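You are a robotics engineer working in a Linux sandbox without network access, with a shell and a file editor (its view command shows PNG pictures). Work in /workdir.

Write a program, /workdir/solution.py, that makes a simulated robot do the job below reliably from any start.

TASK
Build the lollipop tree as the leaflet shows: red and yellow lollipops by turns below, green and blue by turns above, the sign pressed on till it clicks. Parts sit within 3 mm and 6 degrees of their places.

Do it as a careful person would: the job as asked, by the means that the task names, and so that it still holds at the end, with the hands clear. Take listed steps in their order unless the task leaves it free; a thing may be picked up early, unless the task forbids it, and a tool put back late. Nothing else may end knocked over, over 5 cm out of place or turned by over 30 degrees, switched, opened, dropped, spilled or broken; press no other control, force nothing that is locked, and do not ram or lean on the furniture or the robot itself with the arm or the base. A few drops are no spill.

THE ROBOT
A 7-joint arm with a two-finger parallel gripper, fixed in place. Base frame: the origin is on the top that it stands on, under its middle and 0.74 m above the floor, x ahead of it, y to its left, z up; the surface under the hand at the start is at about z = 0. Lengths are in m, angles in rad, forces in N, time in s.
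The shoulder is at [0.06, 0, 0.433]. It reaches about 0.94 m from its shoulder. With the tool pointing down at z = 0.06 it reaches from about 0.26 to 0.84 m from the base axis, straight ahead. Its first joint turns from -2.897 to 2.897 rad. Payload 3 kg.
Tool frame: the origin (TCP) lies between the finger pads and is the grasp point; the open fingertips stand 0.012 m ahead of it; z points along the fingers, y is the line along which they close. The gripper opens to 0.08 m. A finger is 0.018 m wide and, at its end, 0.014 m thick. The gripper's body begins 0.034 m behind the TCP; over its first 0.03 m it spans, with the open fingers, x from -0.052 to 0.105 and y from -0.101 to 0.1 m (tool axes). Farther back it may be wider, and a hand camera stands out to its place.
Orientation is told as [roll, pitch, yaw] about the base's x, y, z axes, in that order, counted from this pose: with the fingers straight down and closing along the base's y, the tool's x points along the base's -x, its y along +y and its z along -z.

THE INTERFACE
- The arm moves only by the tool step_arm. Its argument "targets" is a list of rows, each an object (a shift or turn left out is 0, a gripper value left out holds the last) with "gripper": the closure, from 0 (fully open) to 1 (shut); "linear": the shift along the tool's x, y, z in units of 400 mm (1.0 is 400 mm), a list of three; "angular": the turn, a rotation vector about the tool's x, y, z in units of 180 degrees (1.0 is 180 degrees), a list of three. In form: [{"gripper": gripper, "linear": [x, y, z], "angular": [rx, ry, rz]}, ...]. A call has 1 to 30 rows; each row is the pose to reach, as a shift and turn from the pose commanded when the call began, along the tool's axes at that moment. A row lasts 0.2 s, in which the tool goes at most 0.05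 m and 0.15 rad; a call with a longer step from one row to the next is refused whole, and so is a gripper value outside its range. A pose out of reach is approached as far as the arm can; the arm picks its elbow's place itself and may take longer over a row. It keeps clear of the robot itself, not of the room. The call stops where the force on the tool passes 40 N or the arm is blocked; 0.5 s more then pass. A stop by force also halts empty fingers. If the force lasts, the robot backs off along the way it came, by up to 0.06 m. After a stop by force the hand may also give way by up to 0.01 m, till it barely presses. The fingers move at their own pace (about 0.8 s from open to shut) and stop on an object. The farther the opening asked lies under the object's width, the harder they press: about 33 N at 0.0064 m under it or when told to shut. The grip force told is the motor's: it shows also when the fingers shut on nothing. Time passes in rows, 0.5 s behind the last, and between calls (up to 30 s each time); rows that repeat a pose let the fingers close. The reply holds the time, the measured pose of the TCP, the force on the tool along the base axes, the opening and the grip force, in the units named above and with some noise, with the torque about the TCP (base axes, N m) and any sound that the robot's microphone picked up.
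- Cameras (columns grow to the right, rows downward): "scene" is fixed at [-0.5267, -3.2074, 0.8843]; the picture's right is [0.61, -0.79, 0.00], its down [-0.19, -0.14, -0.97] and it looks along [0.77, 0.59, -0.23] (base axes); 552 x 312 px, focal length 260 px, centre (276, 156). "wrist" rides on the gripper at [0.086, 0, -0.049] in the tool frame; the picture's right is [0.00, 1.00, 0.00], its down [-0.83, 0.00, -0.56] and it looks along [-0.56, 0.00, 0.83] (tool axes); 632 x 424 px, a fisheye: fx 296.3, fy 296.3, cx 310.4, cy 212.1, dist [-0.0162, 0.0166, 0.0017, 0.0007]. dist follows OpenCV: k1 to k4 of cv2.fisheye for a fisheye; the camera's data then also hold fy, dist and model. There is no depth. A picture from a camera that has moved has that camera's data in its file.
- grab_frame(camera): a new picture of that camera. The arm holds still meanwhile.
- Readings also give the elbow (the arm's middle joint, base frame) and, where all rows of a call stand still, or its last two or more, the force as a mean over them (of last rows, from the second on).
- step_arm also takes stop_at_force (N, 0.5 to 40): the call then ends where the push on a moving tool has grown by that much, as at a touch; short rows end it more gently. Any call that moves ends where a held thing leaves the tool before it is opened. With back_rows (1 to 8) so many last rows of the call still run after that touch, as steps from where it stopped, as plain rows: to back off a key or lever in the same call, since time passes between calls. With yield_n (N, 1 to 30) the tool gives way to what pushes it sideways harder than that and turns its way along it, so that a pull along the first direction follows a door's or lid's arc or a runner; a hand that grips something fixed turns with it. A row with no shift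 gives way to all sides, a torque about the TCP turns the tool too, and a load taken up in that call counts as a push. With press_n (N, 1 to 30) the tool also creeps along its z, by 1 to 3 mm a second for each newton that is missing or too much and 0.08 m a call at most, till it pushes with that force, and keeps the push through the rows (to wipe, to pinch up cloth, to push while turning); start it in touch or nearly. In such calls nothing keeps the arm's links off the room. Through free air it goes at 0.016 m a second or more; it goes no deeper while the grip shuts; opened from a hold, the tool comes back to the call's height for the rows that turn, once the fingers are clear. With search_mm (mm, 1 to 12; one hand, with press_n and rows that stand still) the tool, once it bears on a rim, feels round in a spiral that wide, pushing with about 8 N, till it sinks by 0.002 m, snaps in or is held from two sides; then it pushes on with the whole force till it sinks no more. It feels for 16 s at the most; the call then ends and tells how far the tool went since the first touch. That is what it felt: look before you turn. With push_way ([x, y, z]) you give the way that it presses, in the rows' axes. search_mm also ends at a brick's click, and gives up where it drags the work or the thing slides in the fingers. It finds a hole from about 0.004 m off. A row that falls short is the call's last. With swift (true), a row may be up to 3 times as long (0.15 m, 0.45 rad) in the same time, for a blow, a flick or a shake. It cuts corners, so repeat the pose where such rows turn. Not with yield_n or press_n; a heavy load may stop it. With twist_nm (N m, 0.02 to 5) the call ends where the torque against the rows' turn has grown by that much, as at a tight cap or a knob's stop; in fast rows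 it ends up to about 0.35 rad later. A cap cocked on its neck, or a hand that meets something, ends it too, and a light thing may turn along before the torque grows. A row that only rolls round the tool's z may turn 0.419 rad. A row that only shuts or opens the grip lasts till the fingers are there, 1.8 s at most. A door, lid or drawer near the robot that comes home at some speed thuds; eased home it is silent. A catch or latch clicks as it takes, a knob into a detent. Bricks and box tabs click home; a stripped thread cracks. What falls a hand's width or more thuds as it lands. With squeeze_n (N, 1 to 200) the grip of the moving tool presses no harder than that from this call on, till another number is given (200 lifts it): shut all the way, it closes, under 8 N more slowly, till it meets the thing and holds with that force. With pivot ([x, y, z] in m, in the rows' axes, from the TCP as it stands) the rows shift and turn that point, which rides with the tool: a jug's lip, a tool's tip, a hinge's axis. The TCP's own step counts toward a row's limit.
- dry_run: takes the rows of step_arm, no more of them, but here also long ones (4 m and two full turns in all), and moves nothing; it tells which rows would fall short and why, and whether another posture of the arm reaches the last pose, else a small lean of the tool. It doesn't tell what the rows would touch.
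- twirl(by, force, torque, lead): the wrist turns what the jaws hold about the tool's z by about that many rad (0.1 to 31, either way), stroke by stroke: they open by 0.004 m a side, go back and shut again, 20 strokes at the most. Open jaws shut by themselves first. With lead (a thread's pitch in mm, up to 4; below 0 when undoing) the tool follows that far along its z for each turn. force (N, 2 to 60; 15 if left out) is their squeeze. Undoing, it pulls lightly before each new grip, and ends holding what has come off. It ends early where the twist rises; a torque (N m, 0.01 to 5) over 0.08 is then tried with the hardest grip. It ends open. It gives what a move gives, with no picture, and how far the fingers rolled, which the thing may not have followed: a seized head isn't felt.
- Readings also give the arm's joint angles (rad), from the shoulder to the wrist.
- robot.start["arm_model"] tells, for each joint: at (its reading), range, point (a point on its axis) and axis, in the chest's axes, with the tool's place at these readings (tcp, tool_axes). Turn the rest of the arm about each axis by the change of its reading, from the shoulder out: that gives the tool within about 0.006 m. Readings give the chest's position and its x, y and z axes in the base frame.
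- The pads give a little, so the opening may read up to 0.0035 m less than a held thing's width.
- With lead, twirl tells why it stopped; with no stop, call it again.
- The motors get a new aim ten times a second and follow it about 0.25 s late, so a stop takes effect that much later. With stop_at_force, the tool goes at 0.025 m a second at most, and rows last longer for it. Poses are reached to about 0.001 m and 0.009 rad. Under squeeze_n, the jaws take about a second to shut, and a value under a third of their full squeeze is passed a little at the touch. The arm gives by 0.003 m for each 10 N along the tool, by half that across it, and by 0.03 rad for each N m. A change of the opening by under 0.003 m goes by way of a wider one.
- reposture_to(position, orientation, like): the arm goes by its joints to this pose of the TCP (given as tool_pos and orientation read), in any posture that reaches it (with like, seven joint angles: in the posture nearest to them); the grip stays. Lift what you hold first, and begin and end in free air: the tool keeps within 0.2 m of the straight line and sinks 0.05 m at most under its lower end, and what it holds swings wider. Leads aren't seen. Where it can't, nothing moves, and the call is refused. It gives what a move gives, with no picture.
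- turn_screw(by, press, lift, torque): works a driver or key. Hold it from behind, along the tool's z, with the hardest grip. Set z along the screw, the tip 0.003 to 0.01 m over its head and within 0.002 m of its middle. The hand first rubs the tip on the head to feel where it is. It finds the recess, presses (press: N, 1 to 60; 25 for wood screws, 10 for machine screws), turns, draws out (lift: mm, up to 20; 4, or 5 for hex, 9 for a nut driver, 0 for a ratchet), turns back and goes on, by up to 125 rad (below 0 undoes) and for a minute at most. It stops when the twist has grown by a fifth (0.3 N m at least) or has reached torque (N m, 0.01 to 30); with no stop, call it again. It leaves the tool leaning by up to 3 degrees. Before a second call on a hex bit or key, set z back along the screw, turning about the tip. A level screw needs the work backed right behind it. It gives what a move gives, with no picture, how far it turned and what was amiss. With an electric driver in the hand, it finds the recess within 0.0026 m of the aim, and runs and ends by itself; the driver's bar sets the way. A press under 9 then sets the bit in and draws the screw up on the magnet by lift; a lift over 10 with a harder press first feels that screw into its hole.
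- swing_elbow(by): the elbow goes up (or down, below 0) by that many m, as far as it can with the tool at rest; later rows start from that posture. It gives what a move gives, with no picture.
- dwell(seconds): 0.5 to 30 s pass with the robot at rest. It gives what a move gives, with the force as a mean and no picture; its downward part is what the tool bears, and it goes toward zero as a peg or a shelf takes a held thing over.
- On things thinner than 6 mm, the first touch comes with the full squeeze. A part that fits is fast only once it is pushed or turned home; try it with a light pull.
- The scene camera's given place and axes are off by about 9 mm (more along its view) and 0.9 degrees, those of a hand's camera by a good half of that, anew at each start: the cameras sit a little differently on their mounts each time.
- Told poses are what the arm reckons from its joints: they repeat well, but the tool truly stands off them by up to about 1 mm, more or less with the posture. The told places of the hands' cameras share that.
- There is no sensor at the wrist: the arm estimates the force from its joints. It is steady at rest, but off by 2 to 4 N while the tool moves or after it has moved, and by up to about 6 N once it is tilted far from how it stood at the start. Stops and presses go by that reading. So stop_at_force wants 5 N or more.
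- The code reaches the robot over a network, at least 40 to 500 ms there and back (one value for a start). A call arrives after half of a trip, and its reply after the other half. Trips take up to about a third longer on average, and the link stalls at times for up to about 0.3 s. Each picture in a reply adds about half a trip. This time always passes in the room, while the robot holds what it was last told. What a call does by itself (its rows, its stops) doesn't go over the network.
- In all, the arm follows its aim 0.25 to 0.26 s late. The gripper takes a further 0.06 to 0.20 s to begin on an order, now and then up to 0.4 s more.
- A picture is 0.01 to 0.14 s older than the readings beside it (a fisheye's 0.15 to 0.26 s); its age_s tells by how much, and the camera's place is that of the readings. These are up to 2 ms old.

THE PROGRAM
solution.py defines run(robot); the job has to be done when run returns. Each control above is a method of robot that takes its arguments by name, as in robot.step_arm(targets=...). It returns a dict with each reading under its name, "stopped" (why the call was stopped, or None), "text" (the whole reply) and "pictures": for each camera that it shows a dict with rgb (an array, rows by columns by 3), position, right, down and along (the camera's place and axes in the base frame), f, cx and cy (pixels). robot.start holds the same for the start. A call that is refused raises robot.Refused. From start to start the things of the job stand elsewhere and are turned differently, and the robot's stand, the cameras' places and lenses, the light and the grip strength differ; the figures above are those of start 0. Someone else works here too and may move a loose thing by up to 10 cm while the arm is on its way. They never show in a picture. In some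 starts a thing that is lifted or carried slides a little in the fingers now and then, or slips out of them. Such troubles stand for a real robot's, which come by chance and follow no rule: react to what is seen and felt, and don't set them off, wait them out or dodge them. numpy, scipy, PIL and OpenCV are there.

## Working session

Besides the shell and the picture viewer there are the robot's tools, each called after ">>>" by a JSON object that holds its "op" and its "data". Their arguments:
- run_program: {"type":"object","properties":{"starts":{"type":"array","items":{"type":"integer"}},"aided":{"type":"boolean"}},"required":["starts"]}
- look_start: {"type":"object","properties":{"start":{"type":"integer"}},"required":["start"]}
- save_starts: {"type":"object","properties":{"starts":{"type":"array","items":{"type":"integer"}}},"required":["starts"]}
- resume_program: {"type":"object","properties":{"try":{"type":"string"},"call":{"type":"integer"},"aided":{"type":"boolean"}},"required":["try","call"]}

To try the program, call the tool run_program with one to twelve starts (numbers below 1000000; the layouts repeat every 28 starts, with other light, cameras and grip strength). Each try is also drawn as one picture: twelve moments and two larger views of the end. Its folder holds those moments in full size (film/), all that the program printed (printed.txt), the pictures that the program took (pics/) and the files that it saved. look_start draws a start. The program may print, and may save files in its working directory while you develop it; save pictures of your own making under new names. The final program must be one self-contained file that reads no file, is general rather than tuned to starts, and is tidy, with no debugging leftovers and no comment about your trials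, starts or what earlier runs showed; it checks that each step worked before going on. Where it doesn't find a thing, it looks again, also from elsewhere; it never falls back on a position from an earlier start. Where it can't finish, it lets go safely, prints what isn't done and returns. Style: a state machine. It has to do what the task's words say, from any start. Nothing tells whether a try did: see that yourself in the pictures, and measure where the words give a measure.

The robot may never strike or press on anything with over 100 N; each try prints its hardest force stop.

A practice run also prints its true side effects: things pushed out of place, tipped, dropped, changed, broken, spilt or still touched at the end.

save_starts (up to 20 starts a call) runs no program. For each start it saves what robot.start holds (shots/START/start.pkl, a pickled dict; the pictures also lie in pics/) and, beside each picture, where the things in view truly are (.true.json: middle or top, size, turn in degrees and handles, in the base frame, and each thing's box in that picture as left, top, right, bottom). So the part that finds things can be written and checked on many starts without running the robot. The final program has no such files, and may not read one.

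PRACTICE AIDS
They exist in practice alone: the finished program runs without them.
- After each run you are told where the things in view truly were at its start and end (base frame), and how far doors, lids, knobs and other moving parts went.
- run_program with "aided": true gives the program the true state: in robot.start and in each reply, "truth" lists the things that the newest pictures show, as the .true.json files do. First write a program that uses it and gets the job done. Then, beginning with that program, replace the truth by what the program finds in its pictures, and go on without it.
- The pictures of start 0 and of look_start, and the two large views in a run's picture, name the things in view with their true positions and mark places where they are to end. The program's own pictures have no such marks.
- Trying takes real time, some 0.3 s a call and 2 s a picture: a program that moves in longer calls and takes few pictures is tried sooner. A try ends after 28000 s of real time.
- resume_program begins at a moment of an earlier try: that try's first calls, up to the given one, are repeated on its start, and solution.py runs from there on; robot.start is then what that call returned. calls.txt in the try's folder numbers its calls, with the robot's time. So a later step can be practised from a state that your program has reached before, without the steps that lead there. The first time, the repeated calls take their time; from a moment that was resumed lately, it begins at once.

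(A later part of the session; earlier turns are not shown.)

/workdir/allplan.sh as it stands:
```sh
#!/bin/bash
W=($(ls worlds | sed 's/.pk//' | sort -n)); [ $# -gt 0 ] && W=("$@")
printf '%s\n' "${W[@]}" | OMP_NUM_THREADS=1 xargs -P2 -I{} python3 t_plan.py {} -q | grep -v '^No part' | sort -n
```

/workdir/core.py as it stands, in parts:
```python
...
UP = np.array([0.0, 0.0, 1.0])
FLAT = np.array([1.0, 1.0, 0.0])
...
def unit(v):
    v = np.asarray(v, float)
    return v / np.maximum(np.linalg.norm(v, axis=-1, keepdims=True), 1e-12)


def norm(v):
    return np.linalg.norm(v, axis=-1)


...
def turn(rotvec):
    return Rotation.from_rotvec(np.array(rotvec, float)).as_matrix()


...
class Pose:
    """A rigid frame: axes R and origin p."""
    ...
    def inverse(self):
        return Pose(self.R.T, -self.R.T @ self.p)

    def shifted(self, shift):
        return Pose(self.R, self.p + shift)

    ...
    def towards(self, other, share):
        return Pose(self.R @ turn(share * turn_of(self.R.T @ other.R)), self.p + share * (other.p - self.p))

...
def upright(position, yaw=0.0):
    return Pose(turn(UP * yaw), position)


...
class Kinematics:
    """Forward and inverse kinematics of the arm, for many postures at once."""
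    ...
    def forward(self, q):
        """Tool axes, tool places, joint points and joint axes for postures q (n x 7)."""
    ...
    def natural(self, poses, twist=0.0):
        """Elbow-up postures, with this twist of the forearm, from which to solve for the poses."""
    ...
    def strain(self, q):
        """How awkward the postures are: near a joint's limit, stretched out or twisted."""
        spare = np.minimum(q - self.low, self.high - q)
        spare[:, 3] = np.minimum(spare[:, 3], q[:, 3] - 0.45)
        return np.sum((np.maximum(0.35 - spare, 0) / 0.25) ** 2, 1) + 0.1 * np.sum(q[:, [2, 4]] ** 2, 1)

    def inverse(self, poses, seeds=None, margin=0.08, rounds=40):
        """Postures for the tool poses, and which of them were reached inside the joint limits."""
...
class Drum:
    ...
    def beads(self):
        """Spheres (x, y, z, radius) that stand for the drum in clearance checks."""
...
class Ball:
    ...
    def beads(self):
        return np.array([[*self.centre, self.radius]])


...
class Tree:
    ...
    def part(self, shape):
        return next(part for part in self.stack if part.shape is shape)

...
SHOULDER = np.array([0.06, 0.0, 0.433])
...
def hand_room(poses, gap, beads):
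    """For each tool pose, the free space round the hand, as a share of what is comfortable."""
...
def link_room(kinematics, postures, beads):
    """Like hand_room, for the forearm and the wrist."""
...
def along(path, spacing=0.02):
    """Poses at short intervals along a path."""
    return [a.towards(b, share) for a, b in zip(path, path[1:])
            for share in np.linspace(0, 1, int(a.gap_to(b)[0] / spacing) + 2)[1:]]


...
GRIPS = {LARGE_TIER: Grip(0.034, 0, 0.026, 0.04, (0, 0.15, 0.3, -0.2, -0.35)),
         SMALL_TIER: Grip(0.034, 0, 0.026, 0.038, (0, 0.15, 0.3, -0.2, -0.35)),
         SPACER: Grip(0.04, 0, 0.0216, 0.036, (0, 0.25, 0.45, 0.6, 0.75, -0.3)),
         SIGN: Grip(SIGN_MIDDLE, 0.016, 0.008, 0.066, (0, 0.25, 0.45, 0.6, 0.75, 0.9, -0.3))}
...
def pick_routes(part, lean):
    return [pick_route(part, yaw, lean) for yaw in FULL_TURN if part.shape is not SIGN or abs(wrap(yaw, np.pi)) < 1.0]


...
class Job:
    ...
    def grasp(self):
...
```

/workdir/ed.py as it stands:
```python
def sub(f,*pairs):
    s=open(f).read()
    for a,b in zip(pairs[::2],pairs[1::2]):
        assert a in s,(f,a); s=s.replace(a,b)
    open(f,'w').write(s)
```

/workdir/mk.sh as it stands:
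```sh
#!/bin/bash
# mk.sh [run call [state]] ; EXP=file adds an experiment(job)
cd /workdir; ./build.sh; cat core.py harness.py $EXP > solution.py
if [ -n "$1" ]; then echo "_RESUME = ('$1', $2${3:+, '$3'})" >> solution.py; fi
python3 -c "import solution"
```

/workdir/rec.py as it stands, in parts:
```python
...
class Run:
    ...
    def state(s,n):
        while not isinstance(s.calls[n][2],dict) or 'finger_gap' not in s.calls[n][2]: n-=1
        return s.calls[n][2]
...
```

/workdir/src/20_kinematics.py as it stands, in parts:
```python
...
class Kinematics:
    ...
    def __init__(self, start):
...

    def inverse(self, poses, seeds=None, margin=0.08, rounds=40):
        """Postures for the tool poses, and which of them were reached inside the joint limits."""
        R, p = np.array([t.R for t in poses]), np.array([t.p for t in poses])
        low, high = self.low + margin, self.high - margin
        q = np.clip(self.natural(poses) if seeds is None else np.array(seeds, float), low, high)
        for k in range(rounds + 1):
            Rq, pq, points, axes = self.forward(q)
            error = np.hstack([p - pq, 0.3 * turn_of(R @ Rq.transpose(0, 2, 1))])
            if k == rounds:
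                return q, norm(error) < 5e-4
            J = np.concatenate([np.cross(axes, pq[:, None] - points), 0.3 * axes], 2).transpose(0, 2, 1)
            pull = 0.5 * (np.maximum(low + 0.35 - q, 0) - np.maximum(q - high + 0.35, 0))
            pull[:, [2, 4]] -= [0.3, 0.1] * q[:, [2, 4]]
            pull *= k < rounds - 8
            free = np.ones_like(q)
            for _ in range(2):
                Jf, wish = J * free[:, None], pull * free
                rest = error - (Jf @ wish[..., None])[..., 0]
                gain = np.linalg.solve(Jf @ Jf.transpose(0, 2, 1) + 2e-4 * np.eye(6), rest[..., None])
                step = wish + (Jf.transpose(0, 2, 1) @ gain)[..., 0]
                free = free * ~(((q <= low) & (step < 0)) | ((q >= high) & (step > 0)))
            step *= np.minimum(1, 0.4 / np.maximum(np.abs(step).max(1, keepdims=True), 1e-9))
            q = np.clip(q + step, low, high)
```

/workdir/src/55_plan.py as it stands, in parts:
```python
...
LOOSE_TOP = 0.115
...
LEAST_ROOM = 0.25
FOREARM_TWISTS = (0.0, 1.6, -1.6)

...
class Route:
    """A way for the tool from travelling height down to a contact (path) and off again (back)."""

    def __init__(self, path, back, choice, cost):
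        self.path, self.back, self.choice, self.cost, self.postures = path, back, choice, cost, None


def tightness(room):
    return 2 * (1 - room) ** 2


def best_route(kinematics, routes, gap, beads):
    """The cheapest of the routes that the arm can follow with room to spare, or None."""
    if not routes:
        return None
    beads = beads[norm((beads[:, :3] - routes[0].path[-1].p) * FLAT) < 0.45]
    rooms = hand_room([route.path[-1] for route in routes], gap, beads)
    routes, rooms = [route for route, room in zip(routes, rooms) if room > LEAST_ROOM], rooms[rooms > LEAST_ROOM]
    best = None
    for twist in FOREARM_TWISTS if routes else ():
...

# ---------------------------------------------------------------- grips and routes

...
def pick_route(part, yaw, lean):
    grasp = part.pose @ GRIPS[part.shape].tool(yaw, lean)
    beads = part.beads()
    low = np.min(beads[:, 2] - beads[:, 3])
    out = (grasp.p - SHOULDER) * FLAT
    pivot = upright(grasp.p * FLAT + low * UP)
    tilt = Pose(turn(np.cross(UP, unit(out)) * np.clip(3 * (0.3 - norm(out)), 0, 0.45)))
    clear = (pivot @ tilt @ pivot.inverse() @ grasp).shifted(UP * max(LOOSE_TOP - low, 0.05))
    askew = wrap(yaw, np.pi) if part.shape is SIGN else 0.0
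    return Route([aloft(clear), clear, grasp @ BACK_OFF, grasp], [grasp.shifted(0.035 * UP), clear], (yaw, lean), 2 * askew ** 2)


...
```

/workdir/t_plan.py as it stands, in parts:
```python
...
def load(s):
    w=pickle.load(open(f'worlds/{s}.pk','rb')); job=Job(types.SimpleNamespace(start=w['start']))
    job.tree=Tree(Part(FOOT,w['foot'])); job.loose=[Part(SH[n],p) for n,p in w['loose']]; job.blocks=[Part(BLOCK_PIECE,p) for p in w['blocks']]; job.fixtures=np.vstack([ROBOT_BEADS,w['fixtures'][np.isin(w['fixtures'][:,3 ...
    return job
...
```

```bash
cd /workdir; cat > t_d6.py <<'E'
from t_diag import *
import collections
S=int(sys.argv[1]); job=load(S); K=job.arm.kinematics
lol=[p for p in job.loose if 'lolli' in p.shape.name]; part=min(lol,key=lambda p:norm(p.pose.p-[.06,0,0]))
job.loose=[p for p in lol if p is part or p.shape.paint in('green','blue')]; g=GRIPS[part.shape]; job.part=part
rng=np.random.default_rng(0); B=job.beads(); C=[]; cnt=collections.Counter()
for p in (-0.5,-0.38,-0.2,0,0.2,0.4):
  for roll in (0,.3,-.3):
    routes=pick_routes(part,(p,roll)); rooms=hand_room([r.path[-1] for r in routes],g.opening,B)
    for r,x in zip(routes,rooms):
        if x<.25: continue
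        e=r.path[-1]; n=24; seeds=K.natural([e]*n)+rng.uniform(-1,1,(n,7))*[.9,0,.9,0,2.8,.5,0]; seeds[:,6]=rng.uniform(-3.3,1.8,n)
        q,ok=K.inverse([e]*n,seeds,rounds=60,margin=.05); ok&=link_room(K,q,B)>.25
        if not ok.any(): continue
        q=q[ok]; q=q[np.argsort(K.strain(q))[:4]]; n=len(q); out=unit((e.p-SHOULDER)*FLAT); good=[]; lift=e.shifted(.035*UP)
        for tilt in (-.2,0,.2,.45):
          for sh in (0,.04,.08):
            piv=upright(e.p*FLAT); c=(piv@Pose(turn(np.cross(UP,out)*tilt))@piv.inverse()@e).shifted(UP*.11+sh*out)
            qq=q; ok=np.ones(n,bool); path=[lift]+[lift.towards(c,s) for s in (.25,.5,.75,1)]
            for pose in path: qq,o=K.inverse([pose]*n,qq,margin=.05,rounds=25); ok&=o
            if ok.any():
                hold=e.inverse()@part.pose; pr=min((norm(part.beads(t@hold)[:,None,:3]-B[:,:3])-B[:,3]-part.beads()[:,3:]).min() for t in along(path,.005))
                good.append(f'{tilt}/{sh}:{hand_room(path,g.opening,B).min():.1f},{pr*1000:.0f}'); cnt[tilt,sh]+=1
        print((p,roll),int(np.degrees(r.choice[0])),f'{x:.1f}',q[0],*good)
print(cnt)
E
python3 t_d6.py 3; python3 t_d6.py 2
```

```text
(0, 0.3) 150 0.4 [ 0.06  0.36 -0.27  2.99 -2.04  0.21 -0.75] -0.2/0.04:0.4,10 -0.2/0.08:0.4,3 0/0:0.4,14 0/0.04:0.4,9 0/0.08:0.4,3
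(0, 0.3) 160 0.4 [ 1.1   0.59 -0.31  2.91  2.39  0.08  1.91] -0.2/0.08:0.3,3 0/0:0.3,14 0/0.04:0.3,9 0/0.08:0.3,3
(0.2, 0) 140 0.3 [-1.1   0.47  0.26  2.97 -2.08  0.17 -1.2 ] -0.2/0.04:0.6,10 -0.2/0.08:0.6,4 0/0:0.6,14 0/0.04:0.6,10 0/0.08:0.6,4
(0.2, 0) 150 0.6 [-1.    0.45  0.22  2.97 -2.04  0.16 -1.35] 0/0:0.6,14 0/0.04:0.6,10
(0.2, 0) 160 0.5 [-0.91  0.43  0.18  2.98 -2.02  0.17 -1.49] 0/0:0.8,14 0/0.04:0.8,10
(0.2, 0.3) 150 0.3 [ 0.7   0.68 -0.83  2.88 -1.87 -0.32 -0.84] -0.2/0.04:0.9,10 -0.2/0.08:0.9,3
(0.2, 0.3) 160 0.4 [ 0.8   0.67 -0.88  2.94 -1.72 -0.29 -1.11] -0.2/0.04:0.9,10 -0.2/0.08:0.9,3 0/0:0.9,14
(0.4, 0) 150 0.5 [-0.92  0.74  0.78  2.79  2.04 -0.41  1.47] -0.2/0:-0.2,14 -0.2/0.04:1.0,10 -0.2/0.08:1.0,4
Counter({(-0.2, 0.08): 6, (0, 0): 6, (-0.2, 0.04): 5, (0, 0.04): 5, (0, 0.08): 3, (-0.2, 0): 1})
(-0.5, 0) 10 0.3 [-0.61  0.37  0.41  2.99 -0.84  0.43  0.51] -0.2/0.08:0.5,11 0/0.04:0.5,12 0/0.08:0.5,11 0.2/0:0.5,14 0.2/0.04:0.5,12 0.2/0.08:0.5,11 0.45/0:0.5,14 0.45/0.04:0.5,12 0.45/0.08:0.5,11
(-0.2, -0.3) 200 0.4 [-0.32  0.34  0.26  2.99  2.28  0.36  0.44] -0.2/0.08:0.8,10 0/0:0.8,14 0/0.04:0.8,12 0/0.08:0.8,10 0.2/0:0.8,14 0.2/0.04:0.8,12 0.2/0.08:0.8,10
(0, 0) 180 0.7 [ 1.02  0.44 -0.43  2.96  2.44  0.28  1.3 ] -0.2/0.08:1.0,11 0/0.04:1.0,12 0/0.08:1.0,11 0.2/0:1.0,14
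(0, 0) 190 0.9 [ 1.02  0.44 -0.43  2.96  2.44  0.28  1.13] -0.2/0.08:1.0,11 0/0.04:1.0,12 0/0.08:1.0,11 0.2/0:1.0,14
(0, 0) 200 0.4 [-0.87  0.44  0.43  2.96 -2.44  0.28 -1.51] -0.2/0.08:1.0,11 0/0.04:1.0,12 0/0.08:1.0,11 0.2/0:1.0,14
(0, 0.3) 180 0.4 [ 1.4   0.62 -0.39  2.89  2.31  0.1   1.87] -0.2/0.04:1.0,13 -0.2/0.08:1.0,11 0/0:1.0,14 0/0.04:1.0,13 0/0.08:1.0,11
(0, 0.3) 190 0.7 [ 1.63  0.67 -0.49  2.93  2.33  0.19  1.81] -0.2/0.08:1.0,11 0/0.04:1.0,13 0/0.08:1.0,11 0.2/0:1.0,14
(0, 0.3) 200 0.4 [ 1.86  0.74 -0.56  2.97  2.35  0.3   1.76] -0.2/0.08:1.0,11 0/0:1.0,14 0/0.04:1.0,13 0/0.08:1.0,11 0.2/0:1.0,14 0.2/0.04:1.0,12
(0.2, 0) 180 0.5 [-0.49  0.4   0.08  2.96 -1.85  0.12 -1.69] -0.2/0.04:1.0,13 -0.2/0.08:1.0,11 0/0:1.0,14 0/0.04:1.0,12
(0.2, 0) 190 0.8 [ 0.64  0.41 -0.08  2.95  1.85  0.11  1.67] -0.2/0.04:1.0,13 -0.2/0.08:1.0,11 0/0:1.0,14 0/0.04:1.0,12
(0.2, 0) 200 0.3 [ 0.73  0.42 -0.12  2.95  1.88  0.11  1.52] -0.2/0.08:1.0,11 0/0:1.0,14 0/0.04:1.0,12
(0.2, 0.3) 190 0.3 [ 0.71  0.55  0.1   2.88  1.88 -0.18  1.95] -0.2/0.04:1.0,13 -0.2/0.08:1.0,11 0/0:1.0,14
(0.2, 0.3) 200 0.5 [ 1.13  0.57 -0.17  2.91  1.94 -0.03  1.85] -0.2/0.04:1.0,13 -0.2/0.08:1.0,11 0/0:1.0,14 0/0.04:1.0,13
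(0.2, -0.3) 190 0.3 [-0.94  0.72  0.9   2.85  1.86 -0.33  1.01] -0.2/0:0.6,14 -0.2/0.04:1.0,12 -0.2/0.08:1.0,10 0/0:1.0,14
(0.4, 0) 190 0.5 [ 0.67  0.75 -0.71  2.69 -2.15 -0.48 -1.18] -0.2/0:1.0,14 -0.2/0.04:1.0,13
Counter({(-0.2, 0.08): 14, (0, 0.04): 12, (0, 0): 9, (0, 0.08): 8, (0.2, 0): 7, (-0.2, 0.04): 7, (0.2, 0.04): 3, (0.2, 0.08): 2, (-0.2, 0): 2, (0.45, 0): 1, (0.45, 0.04): 1, (0.45, 0.08): 1})
```

```bash
cd /workdir; python3 - <<'E'
from ed import sub
s=open('src/55_plan.py').read()
a=s.index('def best_route('); b=s.index('# ---------------------------------------------------------------- grips and routes')
s=s[:a]+'''def trace(kinematics, routes, twist, beads):
    """Follows the routes outward from their contacts, with the forearm twisted so. Returns, for each
    one that the arm can follow, its index, its strain and the postures along its path."""
    alive, strain, postures = np.arange(len(routes)), np.zeros(len(routes)), np.zeros((len(routes), 6, 7))
    stages = [route.path + route.back for route in routes]
    postures[:, 3] = kinematics.natural([route.path[3] for route in routes], twist)
    for source, stage, shares in ((3, 3, [1]), (3, 2, [1]), (3, 4, [1]), (2, 1, [0.5, 1]), (1, 0, [0.5, 1])):
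        postures[:, stage] = postures[:, source]
        for share in shares if len(alive) else ():
            poses = [stages[k][source].towards(stages[k][stage], share) for k in alive]
            q, reached = kinematics.inverse(poses, postures[alive, stage])
            reached &= link_room(kinematics, q, beads) > LEAST_ROOM
            reached &= (source == stage) | (np.abs(q - postures[alive, stage]).max(1) < 1.2)
            postures[alive, stage], strain[alive] = q, np.maximum(strain[alive], kinematics.strain(q))
            alive = alive[reached]
            if not len(alive):
                return []
    return [(k, strain[k], postures[k, :4]) for k in alive]


def best_route(kinematics, routes, gap, beads):
    """The cheapest of the routes that the arm can follow with room to spare, or None."""
    if not routes:
        return None
    beads = beads[norm((beads[:, :3] - routes[0].path[-1].p) * FLAT) < 0.45]
    rooms = hand_room([route.path[-1] for route in routes], gap, beads)
    routes, rooms = [route for route, room in zip(routes, rooms) if room > LEAST_ROOM], rooms[rooms > LEAST_ROOM]
    best = None
    for twist in FOREARM_TWISTS if routes else ():
        traced = [(routes[k].cost + strain, rooms[k], routes[k], postures)
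                  for k, strain, postures in trace(kinematics, routes, twist, beads)]
        for cost, room, route, postures in sorted(traced, key=lambda entry: entry[0] + tightness(entry[1])):
            if best is not None and cost + tightness(room) > best.cost - 0.05:
                break
            room = hand_room(along(route.path + route.back), gap, beads).min()
            if room > LEAST_ROOM and (best is None or cost + tightness(room) < best.cost):
                best = Route(route.path, route.back, route.choice, cost + tightness(room), postures)
        if best is not None and best.cost < 1:
            break
    return best


'''+s[b:]
open('src/55_plan.py','w').write(s)
sub('src/55_plan.py','''    def __init__(self, path, back, choice, cost):
        self.path, self.back, self.choice, self.cost, self.postures = path, back, choice, cost, None''','''    def __init__(self, path, back, choice, cost, postures=None):
        self.path, self.back, self.choice, self.cost, self.postures = path, back, choice, cost, postures''',
'''    pivot = upright(grasp.p * FLAT + low * UP)
    tilt = Pose(turn(np.cross(UP, unit(out)) * np.clip(3 * (0.3 - norm(out)), 0, 0.45)))
    clear = (pivot @ tilt @ pivot.inverse() @ grasp).shifted(UP * max(LOOSE_TOP - low, 0.05))
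''','''    clear = grasp.shifted(UP * max(LOOSE_TOP - low, 0.05) + unit(out) * np.clip(0.27 - norm(out), 0, 0.04))
''','FOREARM_TWISTS = (0.0, 1.6, -1.6)','FOREARM_TWISTS = (0.0, 1.9, -1.9)')
sub('src/20_kinematics.py','margin=0.08','margin=0.06')
E
./mk.sh; for r in 018s0 018s1 018s6; do :; done; time ./allplan.sh
```

```text
0 55s 1.2/0.0<-0.35,0.0> 0.0/0.0<0.25,0.0> 0.0/0.0 0.3/0.0<0.6,0.0> 0.5/0.5<-0.38,0> 0.2/0.5<-0.38,0> 0.2/0.2<-0.2,0> 0.2/0.0<-0.2,0> 0.6/0.2<-0.38,0> 0.7/0.0<0.4,0> 0.2/0.0<0.6,0> 1.7/0.0<-0.38,0> 0.2/0.6<-0.38,0> 0.2/0.2 0.5/0.1<-0.2,0> 0.2/0.0<0.6,0>
1 40s 0.0/0.0 0.1/0.0<0.45,0.0> 0.0/0.0 0.4/0.0<0.45,0.0> 0.2/0.1<-0.2,0> 0.2/0.1<-0.2,0> 0.2/0.1 0.2/0.1 1.0/0.1<-0.2,0> 1.0/0.3<-0.38,0> 1.3/0.0<-0.2,0> 1.0/0.0<-0.38,0> 0.2/0.0<-0.2,0> 0.2/0.1 0.3/0.0<0.4,0> 0.6/0.0<-0.2,0>
2 39s 0.0/0.0 0.4/0.0<0.45,0.0> 0.0/0.0 0.3/0.0<-0.3,0.0> 0.2/0.2<-0.2,0> 0.2/0.4<-0.2,0> 0.2/0.0<-0.2,0> 0.2/0.0<-0.2,0> 0.8/0.1<-0.38,0> 0.4/0.0<0.6,0> 0.6/0.6<0.6,0> FAIL red lollipop [('red', array([0.21, 0.01])), ('green', array([ 0.57, -0.45])), ('green', array([0.24, 0.05])), ('blue', array([ 0.63, -0.49])), ('blue', array([ 0.25, -0.02]))][('(l 6.0)', 'red')]
3 31s 0.0/0.0 0.0/0.0<0.25,0.0> 0.2/0.0 0.0/0.0<0.25,0.0> 0.2/0.1<-0.2,0> 0.2/0.1<-0.2,0> 0.2/0.1 0.2/0.1 0.4/0.0<0.6,0> 0.3/0.5<0.8,0> 1.0/0.3<0.6,0> FAIL red lollipop [('red', array([ 0.19, -0.02])), ('green', array([ 0.56, -0.44])), ('green', array([ 0.24, -0.  ])), ('blue', array([ 0.63, -0.43])), ('blue', array([ 0.2 , -0.07]))][('(l 6.0)', 'red')]
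6 38s 0.6/0.0<-0.35,0.0> 0.2/0.0 0.0/0.0 0.0/0.0<0.45,0.0> 0.2/0.1<-0.2,0> 0.2/0.1<-0.2,0> 0.2/0.0<-0.2,0> 0.4/0.0<-0.2,0> 1.1/0.1<-0.38,0> 0.3/0.0<-0.2,0> 0.4/0.2<-0.38,0> 1.4/0.0<0.2,0.3> 0.2/0.1<-0.2,0> 0.2/0.0<-0.2,0> 0.2/0.3<0.4,0> 0.2/0.0<0.4,0>
10 69s 0.0/0.0 0.1/0.0<0.45,0.0> 0.1/0.0<0.15,0.0> 0.2/0.0<0.45,0.0> 0.2/0.0<-0.38,0> 0.2/0.1<-0.2,0> 0.2/0.0<-0.2,0> 0.2/0.2 0.6/0.3<-0.38,0> 0.6/0.2<-0.38,0> 1.9/0.0<0.2,0> 3.3/0.0<0.4,0> 0.2/0.1<-0.2,0> 0.2/0.1 0.3/0.1<0.8,0> 0.4/0.2<0.6,0>
11 71s 0.7/0.0<-0.35,0.0> 0.0/0.0<0.25,0.0> 0.0/0.0 0.4/0.0<0.6,0.0> 0.2/0.9<-0.2,0> 0.2/0.4<-0.38,0> 0.2/0.0<-0.2,0> 0.5/0.2<-0.38,0> 1.2/0.0<0.4,0> 1.1/2.3<-0.38,0> 0.6/0.0<0.6,0> 2.1/0.3<-0.38,0> 0.2/0.6<-0.2,0> 0.2/0.1 1.8/0.1<-0.2,0> 0.4/0.0<0.4,0>
15 49s 0.0/0.0 0.2/0.0<-0.3,0.0> 0.0/0.0 0.1/0.0<0.45,0.0> 0.2/0.0<-0.2,0> 0.2/0.1<-0.2,0> 0.2/0.1 0.2/0.0<-0.2,0> 0.3/0.1<0.4,0> 0.2/0.1<-0.38,0> 1.9/0.1<-0.2,0> 1.0/0.2<-0.38,0> 0.2/0.1 0.2/0.0 0.2/0.4<0.6,0> 0.5/0.3<0.6,0>
18 51s 0.0/0.0 0.0/0.0<0.25,0.0> 0.0/0.0 0.2/0.0<0.25,0.0> 0.2/0.1<-0.2,0> 0.2/0.3<-0.2,0> 0.2/0.1 0.2/0.0<-0.2,0> 0.8/0.0<-0.2,0> 0.4/0.1<-0.2,0> 1.7/0.0<0.2,0> 0.3/0.2<-0.38,0> 0.2/0.2<-0.2,0> 0.2/0.1 0.3/0.4<0.6,0> 0.2/0.0<0.6,0>
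21 64s 0.0/0.0 0.8/0.0<0.45,0.0> 0.2/0.0 0.5/0.0<0.6,0.0> 0.2/0.0<-0.2,0> 0.2/0.0<-0.2,0> 0.2/0.1 0.2/0.1 0.6/0.3<-0.38,0> 0.4/0.2<-0.38,0> 1.1/0.2<-0.38,0> 2.0/0.0<-0.38,0> 0.2/0.0<-0.2,0> 0.2/0.1 0.5/0.1<0.8,0> 0.8/0.0<0.4,0>
27 66s 0.6/0.0<-0.35,0.0> 0.0/0.0<0.25,0.0> 0.0/0.0 0.4/0.0<0.75,0.0> 0.4/0.4<-0.38,0> 0.5/0.3<-0.38,0> 0.2/0.0<-0.2,0> 0.2/0.3 0.2/0.2<-0.2,0> 0.9/0.1<-0.2,0> 1.4/0.0<-0.38,0> 0.8/0.2<-0.38,0> 0.2/0.6<-0.2,0> 0.2/0.1 0.5/0.1<-0.2,0> 0.5/0.0<0.4,0>
real	5m7.599s
user	9m30.910s
sys	0m1.564s
```

```bash
cd /workdir; cat > t_d7.py <<'E'
from t_diag import *
S=int(sys.argv[1]); job=load(S); K=job.arm.kinematics
lol=[p for p in job.loose if 'lolli' in p.shape.name]; part=min(lol,key=lambda p:norm(p.pose.p-[.06,0,0]))
job.loose=[p for p in lol if p is part or p.shape.paint in('green','blue')]; g=GRIPS[part.shape]; job.part=part
B=job.beads()
for lean in g.leans:
    routes=pick_routes(part,lean); rooms=hand_room([r.path[-1] for r in routes],g.opening,B); routes=[r for r,x in zip(routes,rooms) if x>.25]
    if not routes: continue
    out=[]
    for tw in (0,1.9,-1.9,2.4,-2.4):
        q,ok=K.inverse([r.path[3] for r in routes],K.natural([r.path[3] for r in routes],tw)); out.append(f'{ok.sum()}/{len(trace(K,routes,tw,B))}')
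    r=best_route(K,pick_routes(part,lean),g.opening,B); print(lean,len(routes),*out,r and (round(r.cost,1),r.postures[3],r.postures[0]))
E
python3 t_d7.py 3;python3 t_d7.py 2
```

```text
(0, 0) 1 0/0 1/0 1/0 1/0 1/0 None
(0.2, 0) 3 0/0 3/0 3/0 3/0 3/0 None
(0.4, 0) 1 0/0 1/0 1/0 1/0 1/0 None
(0, 0.3) 2 2/0 2/0 2/0 2/0 2/0 None
(0.2, 0.3) 2 2/0 2/0 2/0 2/0 2/0 None
(0, 0) 3 0/0 3/0 3/0 3/0 3/0 None
(0.2, 0) 3 2/0 3/0 3/0 3/0 3/0 None
(-0.2, 0) 3 0/0 0/0 0/0 0/0 0/0 None
(0.4, 0) 1 1/0 0/0 1/0 1/0 1/0 None
(0, 0.3) 3 3/0 3/0 3/0 3/0 3/0 None
(0.2, 0.3) 2 1/0 2/0 1/0 2/0 1/0 None
(0.2, -0.3) 1 0/0 0/0 1/0 1/0 1/0 None
(-0.2, 0.3) 2 2/0 2/0 2/0 2/0 2/0 None
(-0.2, -0.3) 1 0/0 1/0 1/0 1/0 1/0 None
```

```bash
cd /workdir; cat >> t_d7.py <<'E'
for lean in ((0,0),(0.2,0)):
    routes=pick_routes(part,lean); rooms=hand_room([r.path[-1] for r in routes],g.opening,B); r=routes[int(np.argmax(rooms))]; st=r.path+r.back
    for tw in (1.9,-1.9):
        Q={3:K.natural([st[3]],tw)}; print(lean,tw)
        for source, stage, shares in ((3, 3, [1]), (3, 2, [1]), (3, 4, [1]), (2, 1, [0.5, 1]), (1, 0, [0.33,.66, 1])):
            Q[stage]=Q[source]
            for s in shares:
                p=st[source].towards(st[stage],s); Q[stage],ok=K.inverse([p],Q[stage]); print('  ',stage,s,p.p,Q[stage][0],ok,link_room(K,Q[stage],B))
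E
python3 t_d7.py 3 | tail -n 18
```

```text
(0.2, 0) 1.9
   3 1 [ 0.19 -0.02  0.09] [0.22 0.39 0.   2.97 2.05 0.15 1.82] [ True] [1.38]
   2 1 [ 0.2  -0.02  0.13] [-0.77  0.37  0.84  2.97  2.06 -0.18  1.67] [ True] [1.72]
   4 1 [ 0.19 -0.02  0.13] [-0.7   0.35  0.79  2.98  2.14 -0.16  1.61] [ True] [1.39]
   1 0.5 [ 0.21 -0.03  0.17] [-1.05  0.32  0.97  2.84  2.61 -0.35  0.97] [ True] [2.53]
   1 1 [ 0.23 -0.03  0.21] [-1.4   0.27  1.29  2.79  2.76 -0.49  0.78] [ True] [3.36]
   0 0.33 [ 0.29 -0.04  0.27] [-1.66  0.24  1.57  2.72  2.8  -0.52  0.75] [False] [5.04]
   0 0.66 [ 0.35 -0.04  0.33] [-1.88  0.23  1.81  2.63  2.8  -0.52  0.76] [False] [6.61]
   0 1 [ 0.41 -0.05  0.4 ] [-2.03  0.23  1.98  2.52  2.8  -0.52  0.75] [False] [8.2]
(0.2, 0) -1.9
   3 1 [ 0.19 -0.02  0.09] [-1.    0.45  0.21  2.97 -2.05  0.16 -1.35] [ True] [1.38]
   2 1 [ 0.2  -0.02  0.13] [-0.05  0.33 -0.57  2.97 -2.06 -0.18 -1.18] [ True] [1.72]
   4 1 [ 0.19 -0.02  0.13] [-0.13  0.32 -0.49  2.98 -2.14 -0.15 -1.1 ] [ True] [1.39]
   1 0.5 [ 0.21 -0.03  0.17] [ 0.24  0.25 -0.67  2.84 -2.6  -0.35 -0.43] [ True] [2.53]
   1 1 [ 0.23 -0.03  0.21] [ 0.58  0.15 -0.92  2.79 -2.8  -0.48 -0.14] [ True] [3.36]
   0 0.33 [ 0.29 -0.04  0.27] [ 1.12  0.11 -1.44  2.72 -2.8  -0.52 -0.1 ] [False] [5.04]
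   0 0.66 [ 0.35 -0.04  0.33] [ 1.7   0.1  -1.99  2.63 -2.8  -0.52 -0.06] [False] [6.61]
   0 1 [ 0.41 -0.05  0.4 ] [ 2.12  0.1  -2.4   2.52 -2.8  -0.52 -0.02] [False] [8.2]
```

```bash
cd /workdir; python3 - <<'E'
from rec import *
rows=[]
for r in ('018s6','018s0','018s1'):
    R=Run(r); K=Kinematics(R.calls[0][2])
    for n,c in enumerate(R.calls):
        if c[0]=='reposture_to' and isinstance(c[2],dict):
            a=R.state(n-1); q0,q1=np.array(a['joint angles']),np.array(c[2]['joint angles'])
            Rr,p,_,_=K.forward(q0+np.linspace(0,1,41)[:,None]*(q1-q0))
            dev=norm(np.cross(p-p[0],unit(p[-1]-p[0]))).max()
            rows.append((abs(q1-q0).max(),c[2]['clock']-a['clock'],abs(q1-q0).argmax(),norm(np.diff(p,axis=0)).sum(),min(p[0,2],p[-1,2])-p[:,2].min(),dev,abs(q1-c[1]['like']).max(),norm(p[-1]-c[2]['tool_pos'])*1000))
rows=np.array(sorted(rows)); print(len(rows)); print(rows[::3]); print(rows[:,4:].max(0))
print([c[2]['text'][-200:] for c in R.calls if c[0]=='reposture_to'][:2])
E
```

```text
81
[[0.17 2.   1.   0.15 0.   0.01 0.09 0.86]
 [0.2  1.8  1.   0.15 0.   0.01 0.02 1.29]
 [0.34 1.7  4.   0.1  0.   0.   0.05 0.43]
 [0.37 1.4  4.   0.15 0.   0.01 0.06 0.72]
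 [0.39 1.8  5.   0.15 0.   0.01 0.01 0.73]
 [0.44 1.5  3.   0.18 0.   0.01 0.02 0.66]
 [0.57 2.   3.   0.32 0.   0.02 0.02 0.79]
 [0.64 1.9  1.   0.32 0.   0.04 0.02 0.56]
 [0.73 2.   6.   0.35 0.   0.04 0.01 1.1 ]
 [0.8  2.2  3.   0.27 0.   0.02 0.03 0.54]
 [0.83 1.9  6.   0.26 0.   0.02 0.01 0.76]
 [1.03 2.3  6.   0.21 0.   0.01 0.01 0.68]
 [1.26 2.5  6.   0.4  0.   0.05 0.   0.35]
 [1.42 2.8  6.   0.11 0.   0.   0.01 0.77]
 [1.45 2.8  6.   0.31 0.01 0.02 0.   0.3 ]
 [1.51 3.2  6.   0.03 0.   0.   0.06 0.82]
 [1.53 3.3  3.   0.46 0.   0.08 0.02 0.85]
 [1.58 2.9  6.   0.24 0.   0.02 0.04 0.48]
 [1.6  3.5  6.   0.03 0.   0.   0.07 0.23]
 [1.82 3.2  6.   0.25 0.01 0.03 0.07 1.41]
 [1.98 3.5  6.   0.25 0.   0.02 0.03 0.88]
 [2.39 4.1  6.   0.36 0.   0.03 0.02 0.76]
 [2.75 4.5  6.   0.46 0.   0.09 0.01 0.48]
 [3.07 5.   6.   0.32 0.   0.02 0.08 0.87]
 [3.42 5.4  6.   0.25 0.03 0.04 0.01 0.14]
 [3.59 5.6  6.   0.3  0.   0.03 0.05 0.58]
 [3.78 6.   6.   0.28 0.   0.02 0.04 0.29]]
[0.03 0.09 0.22 1.41]
['t angles: [-0.318, -0.119, 0.002, 2.278, 0.356, 0.993, 1.426]\nelbow: [0.1029, -0.0144, 0.7569]\nchest position: [-0.0001, 0.0001, 0.4331]\nchest axes: [[1.0, 0.0, 0.0], [0.0, 1.0, 0.0], [0.0, 0.0, 1.0]]', 'int angles: [-0.333, 0.106, -0.016, 2.407, 0.012, 0.627, 1.581]\nelbow: [0.169, -0.0389, 0.739]\nchest position: [-0.0001, 0.0001, 0.4331]\nchest axes: [[1.0, 0.0, 0.0], [0.0, 1.0, 0.0], [0.0, 0.0, 1.0]]']
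```

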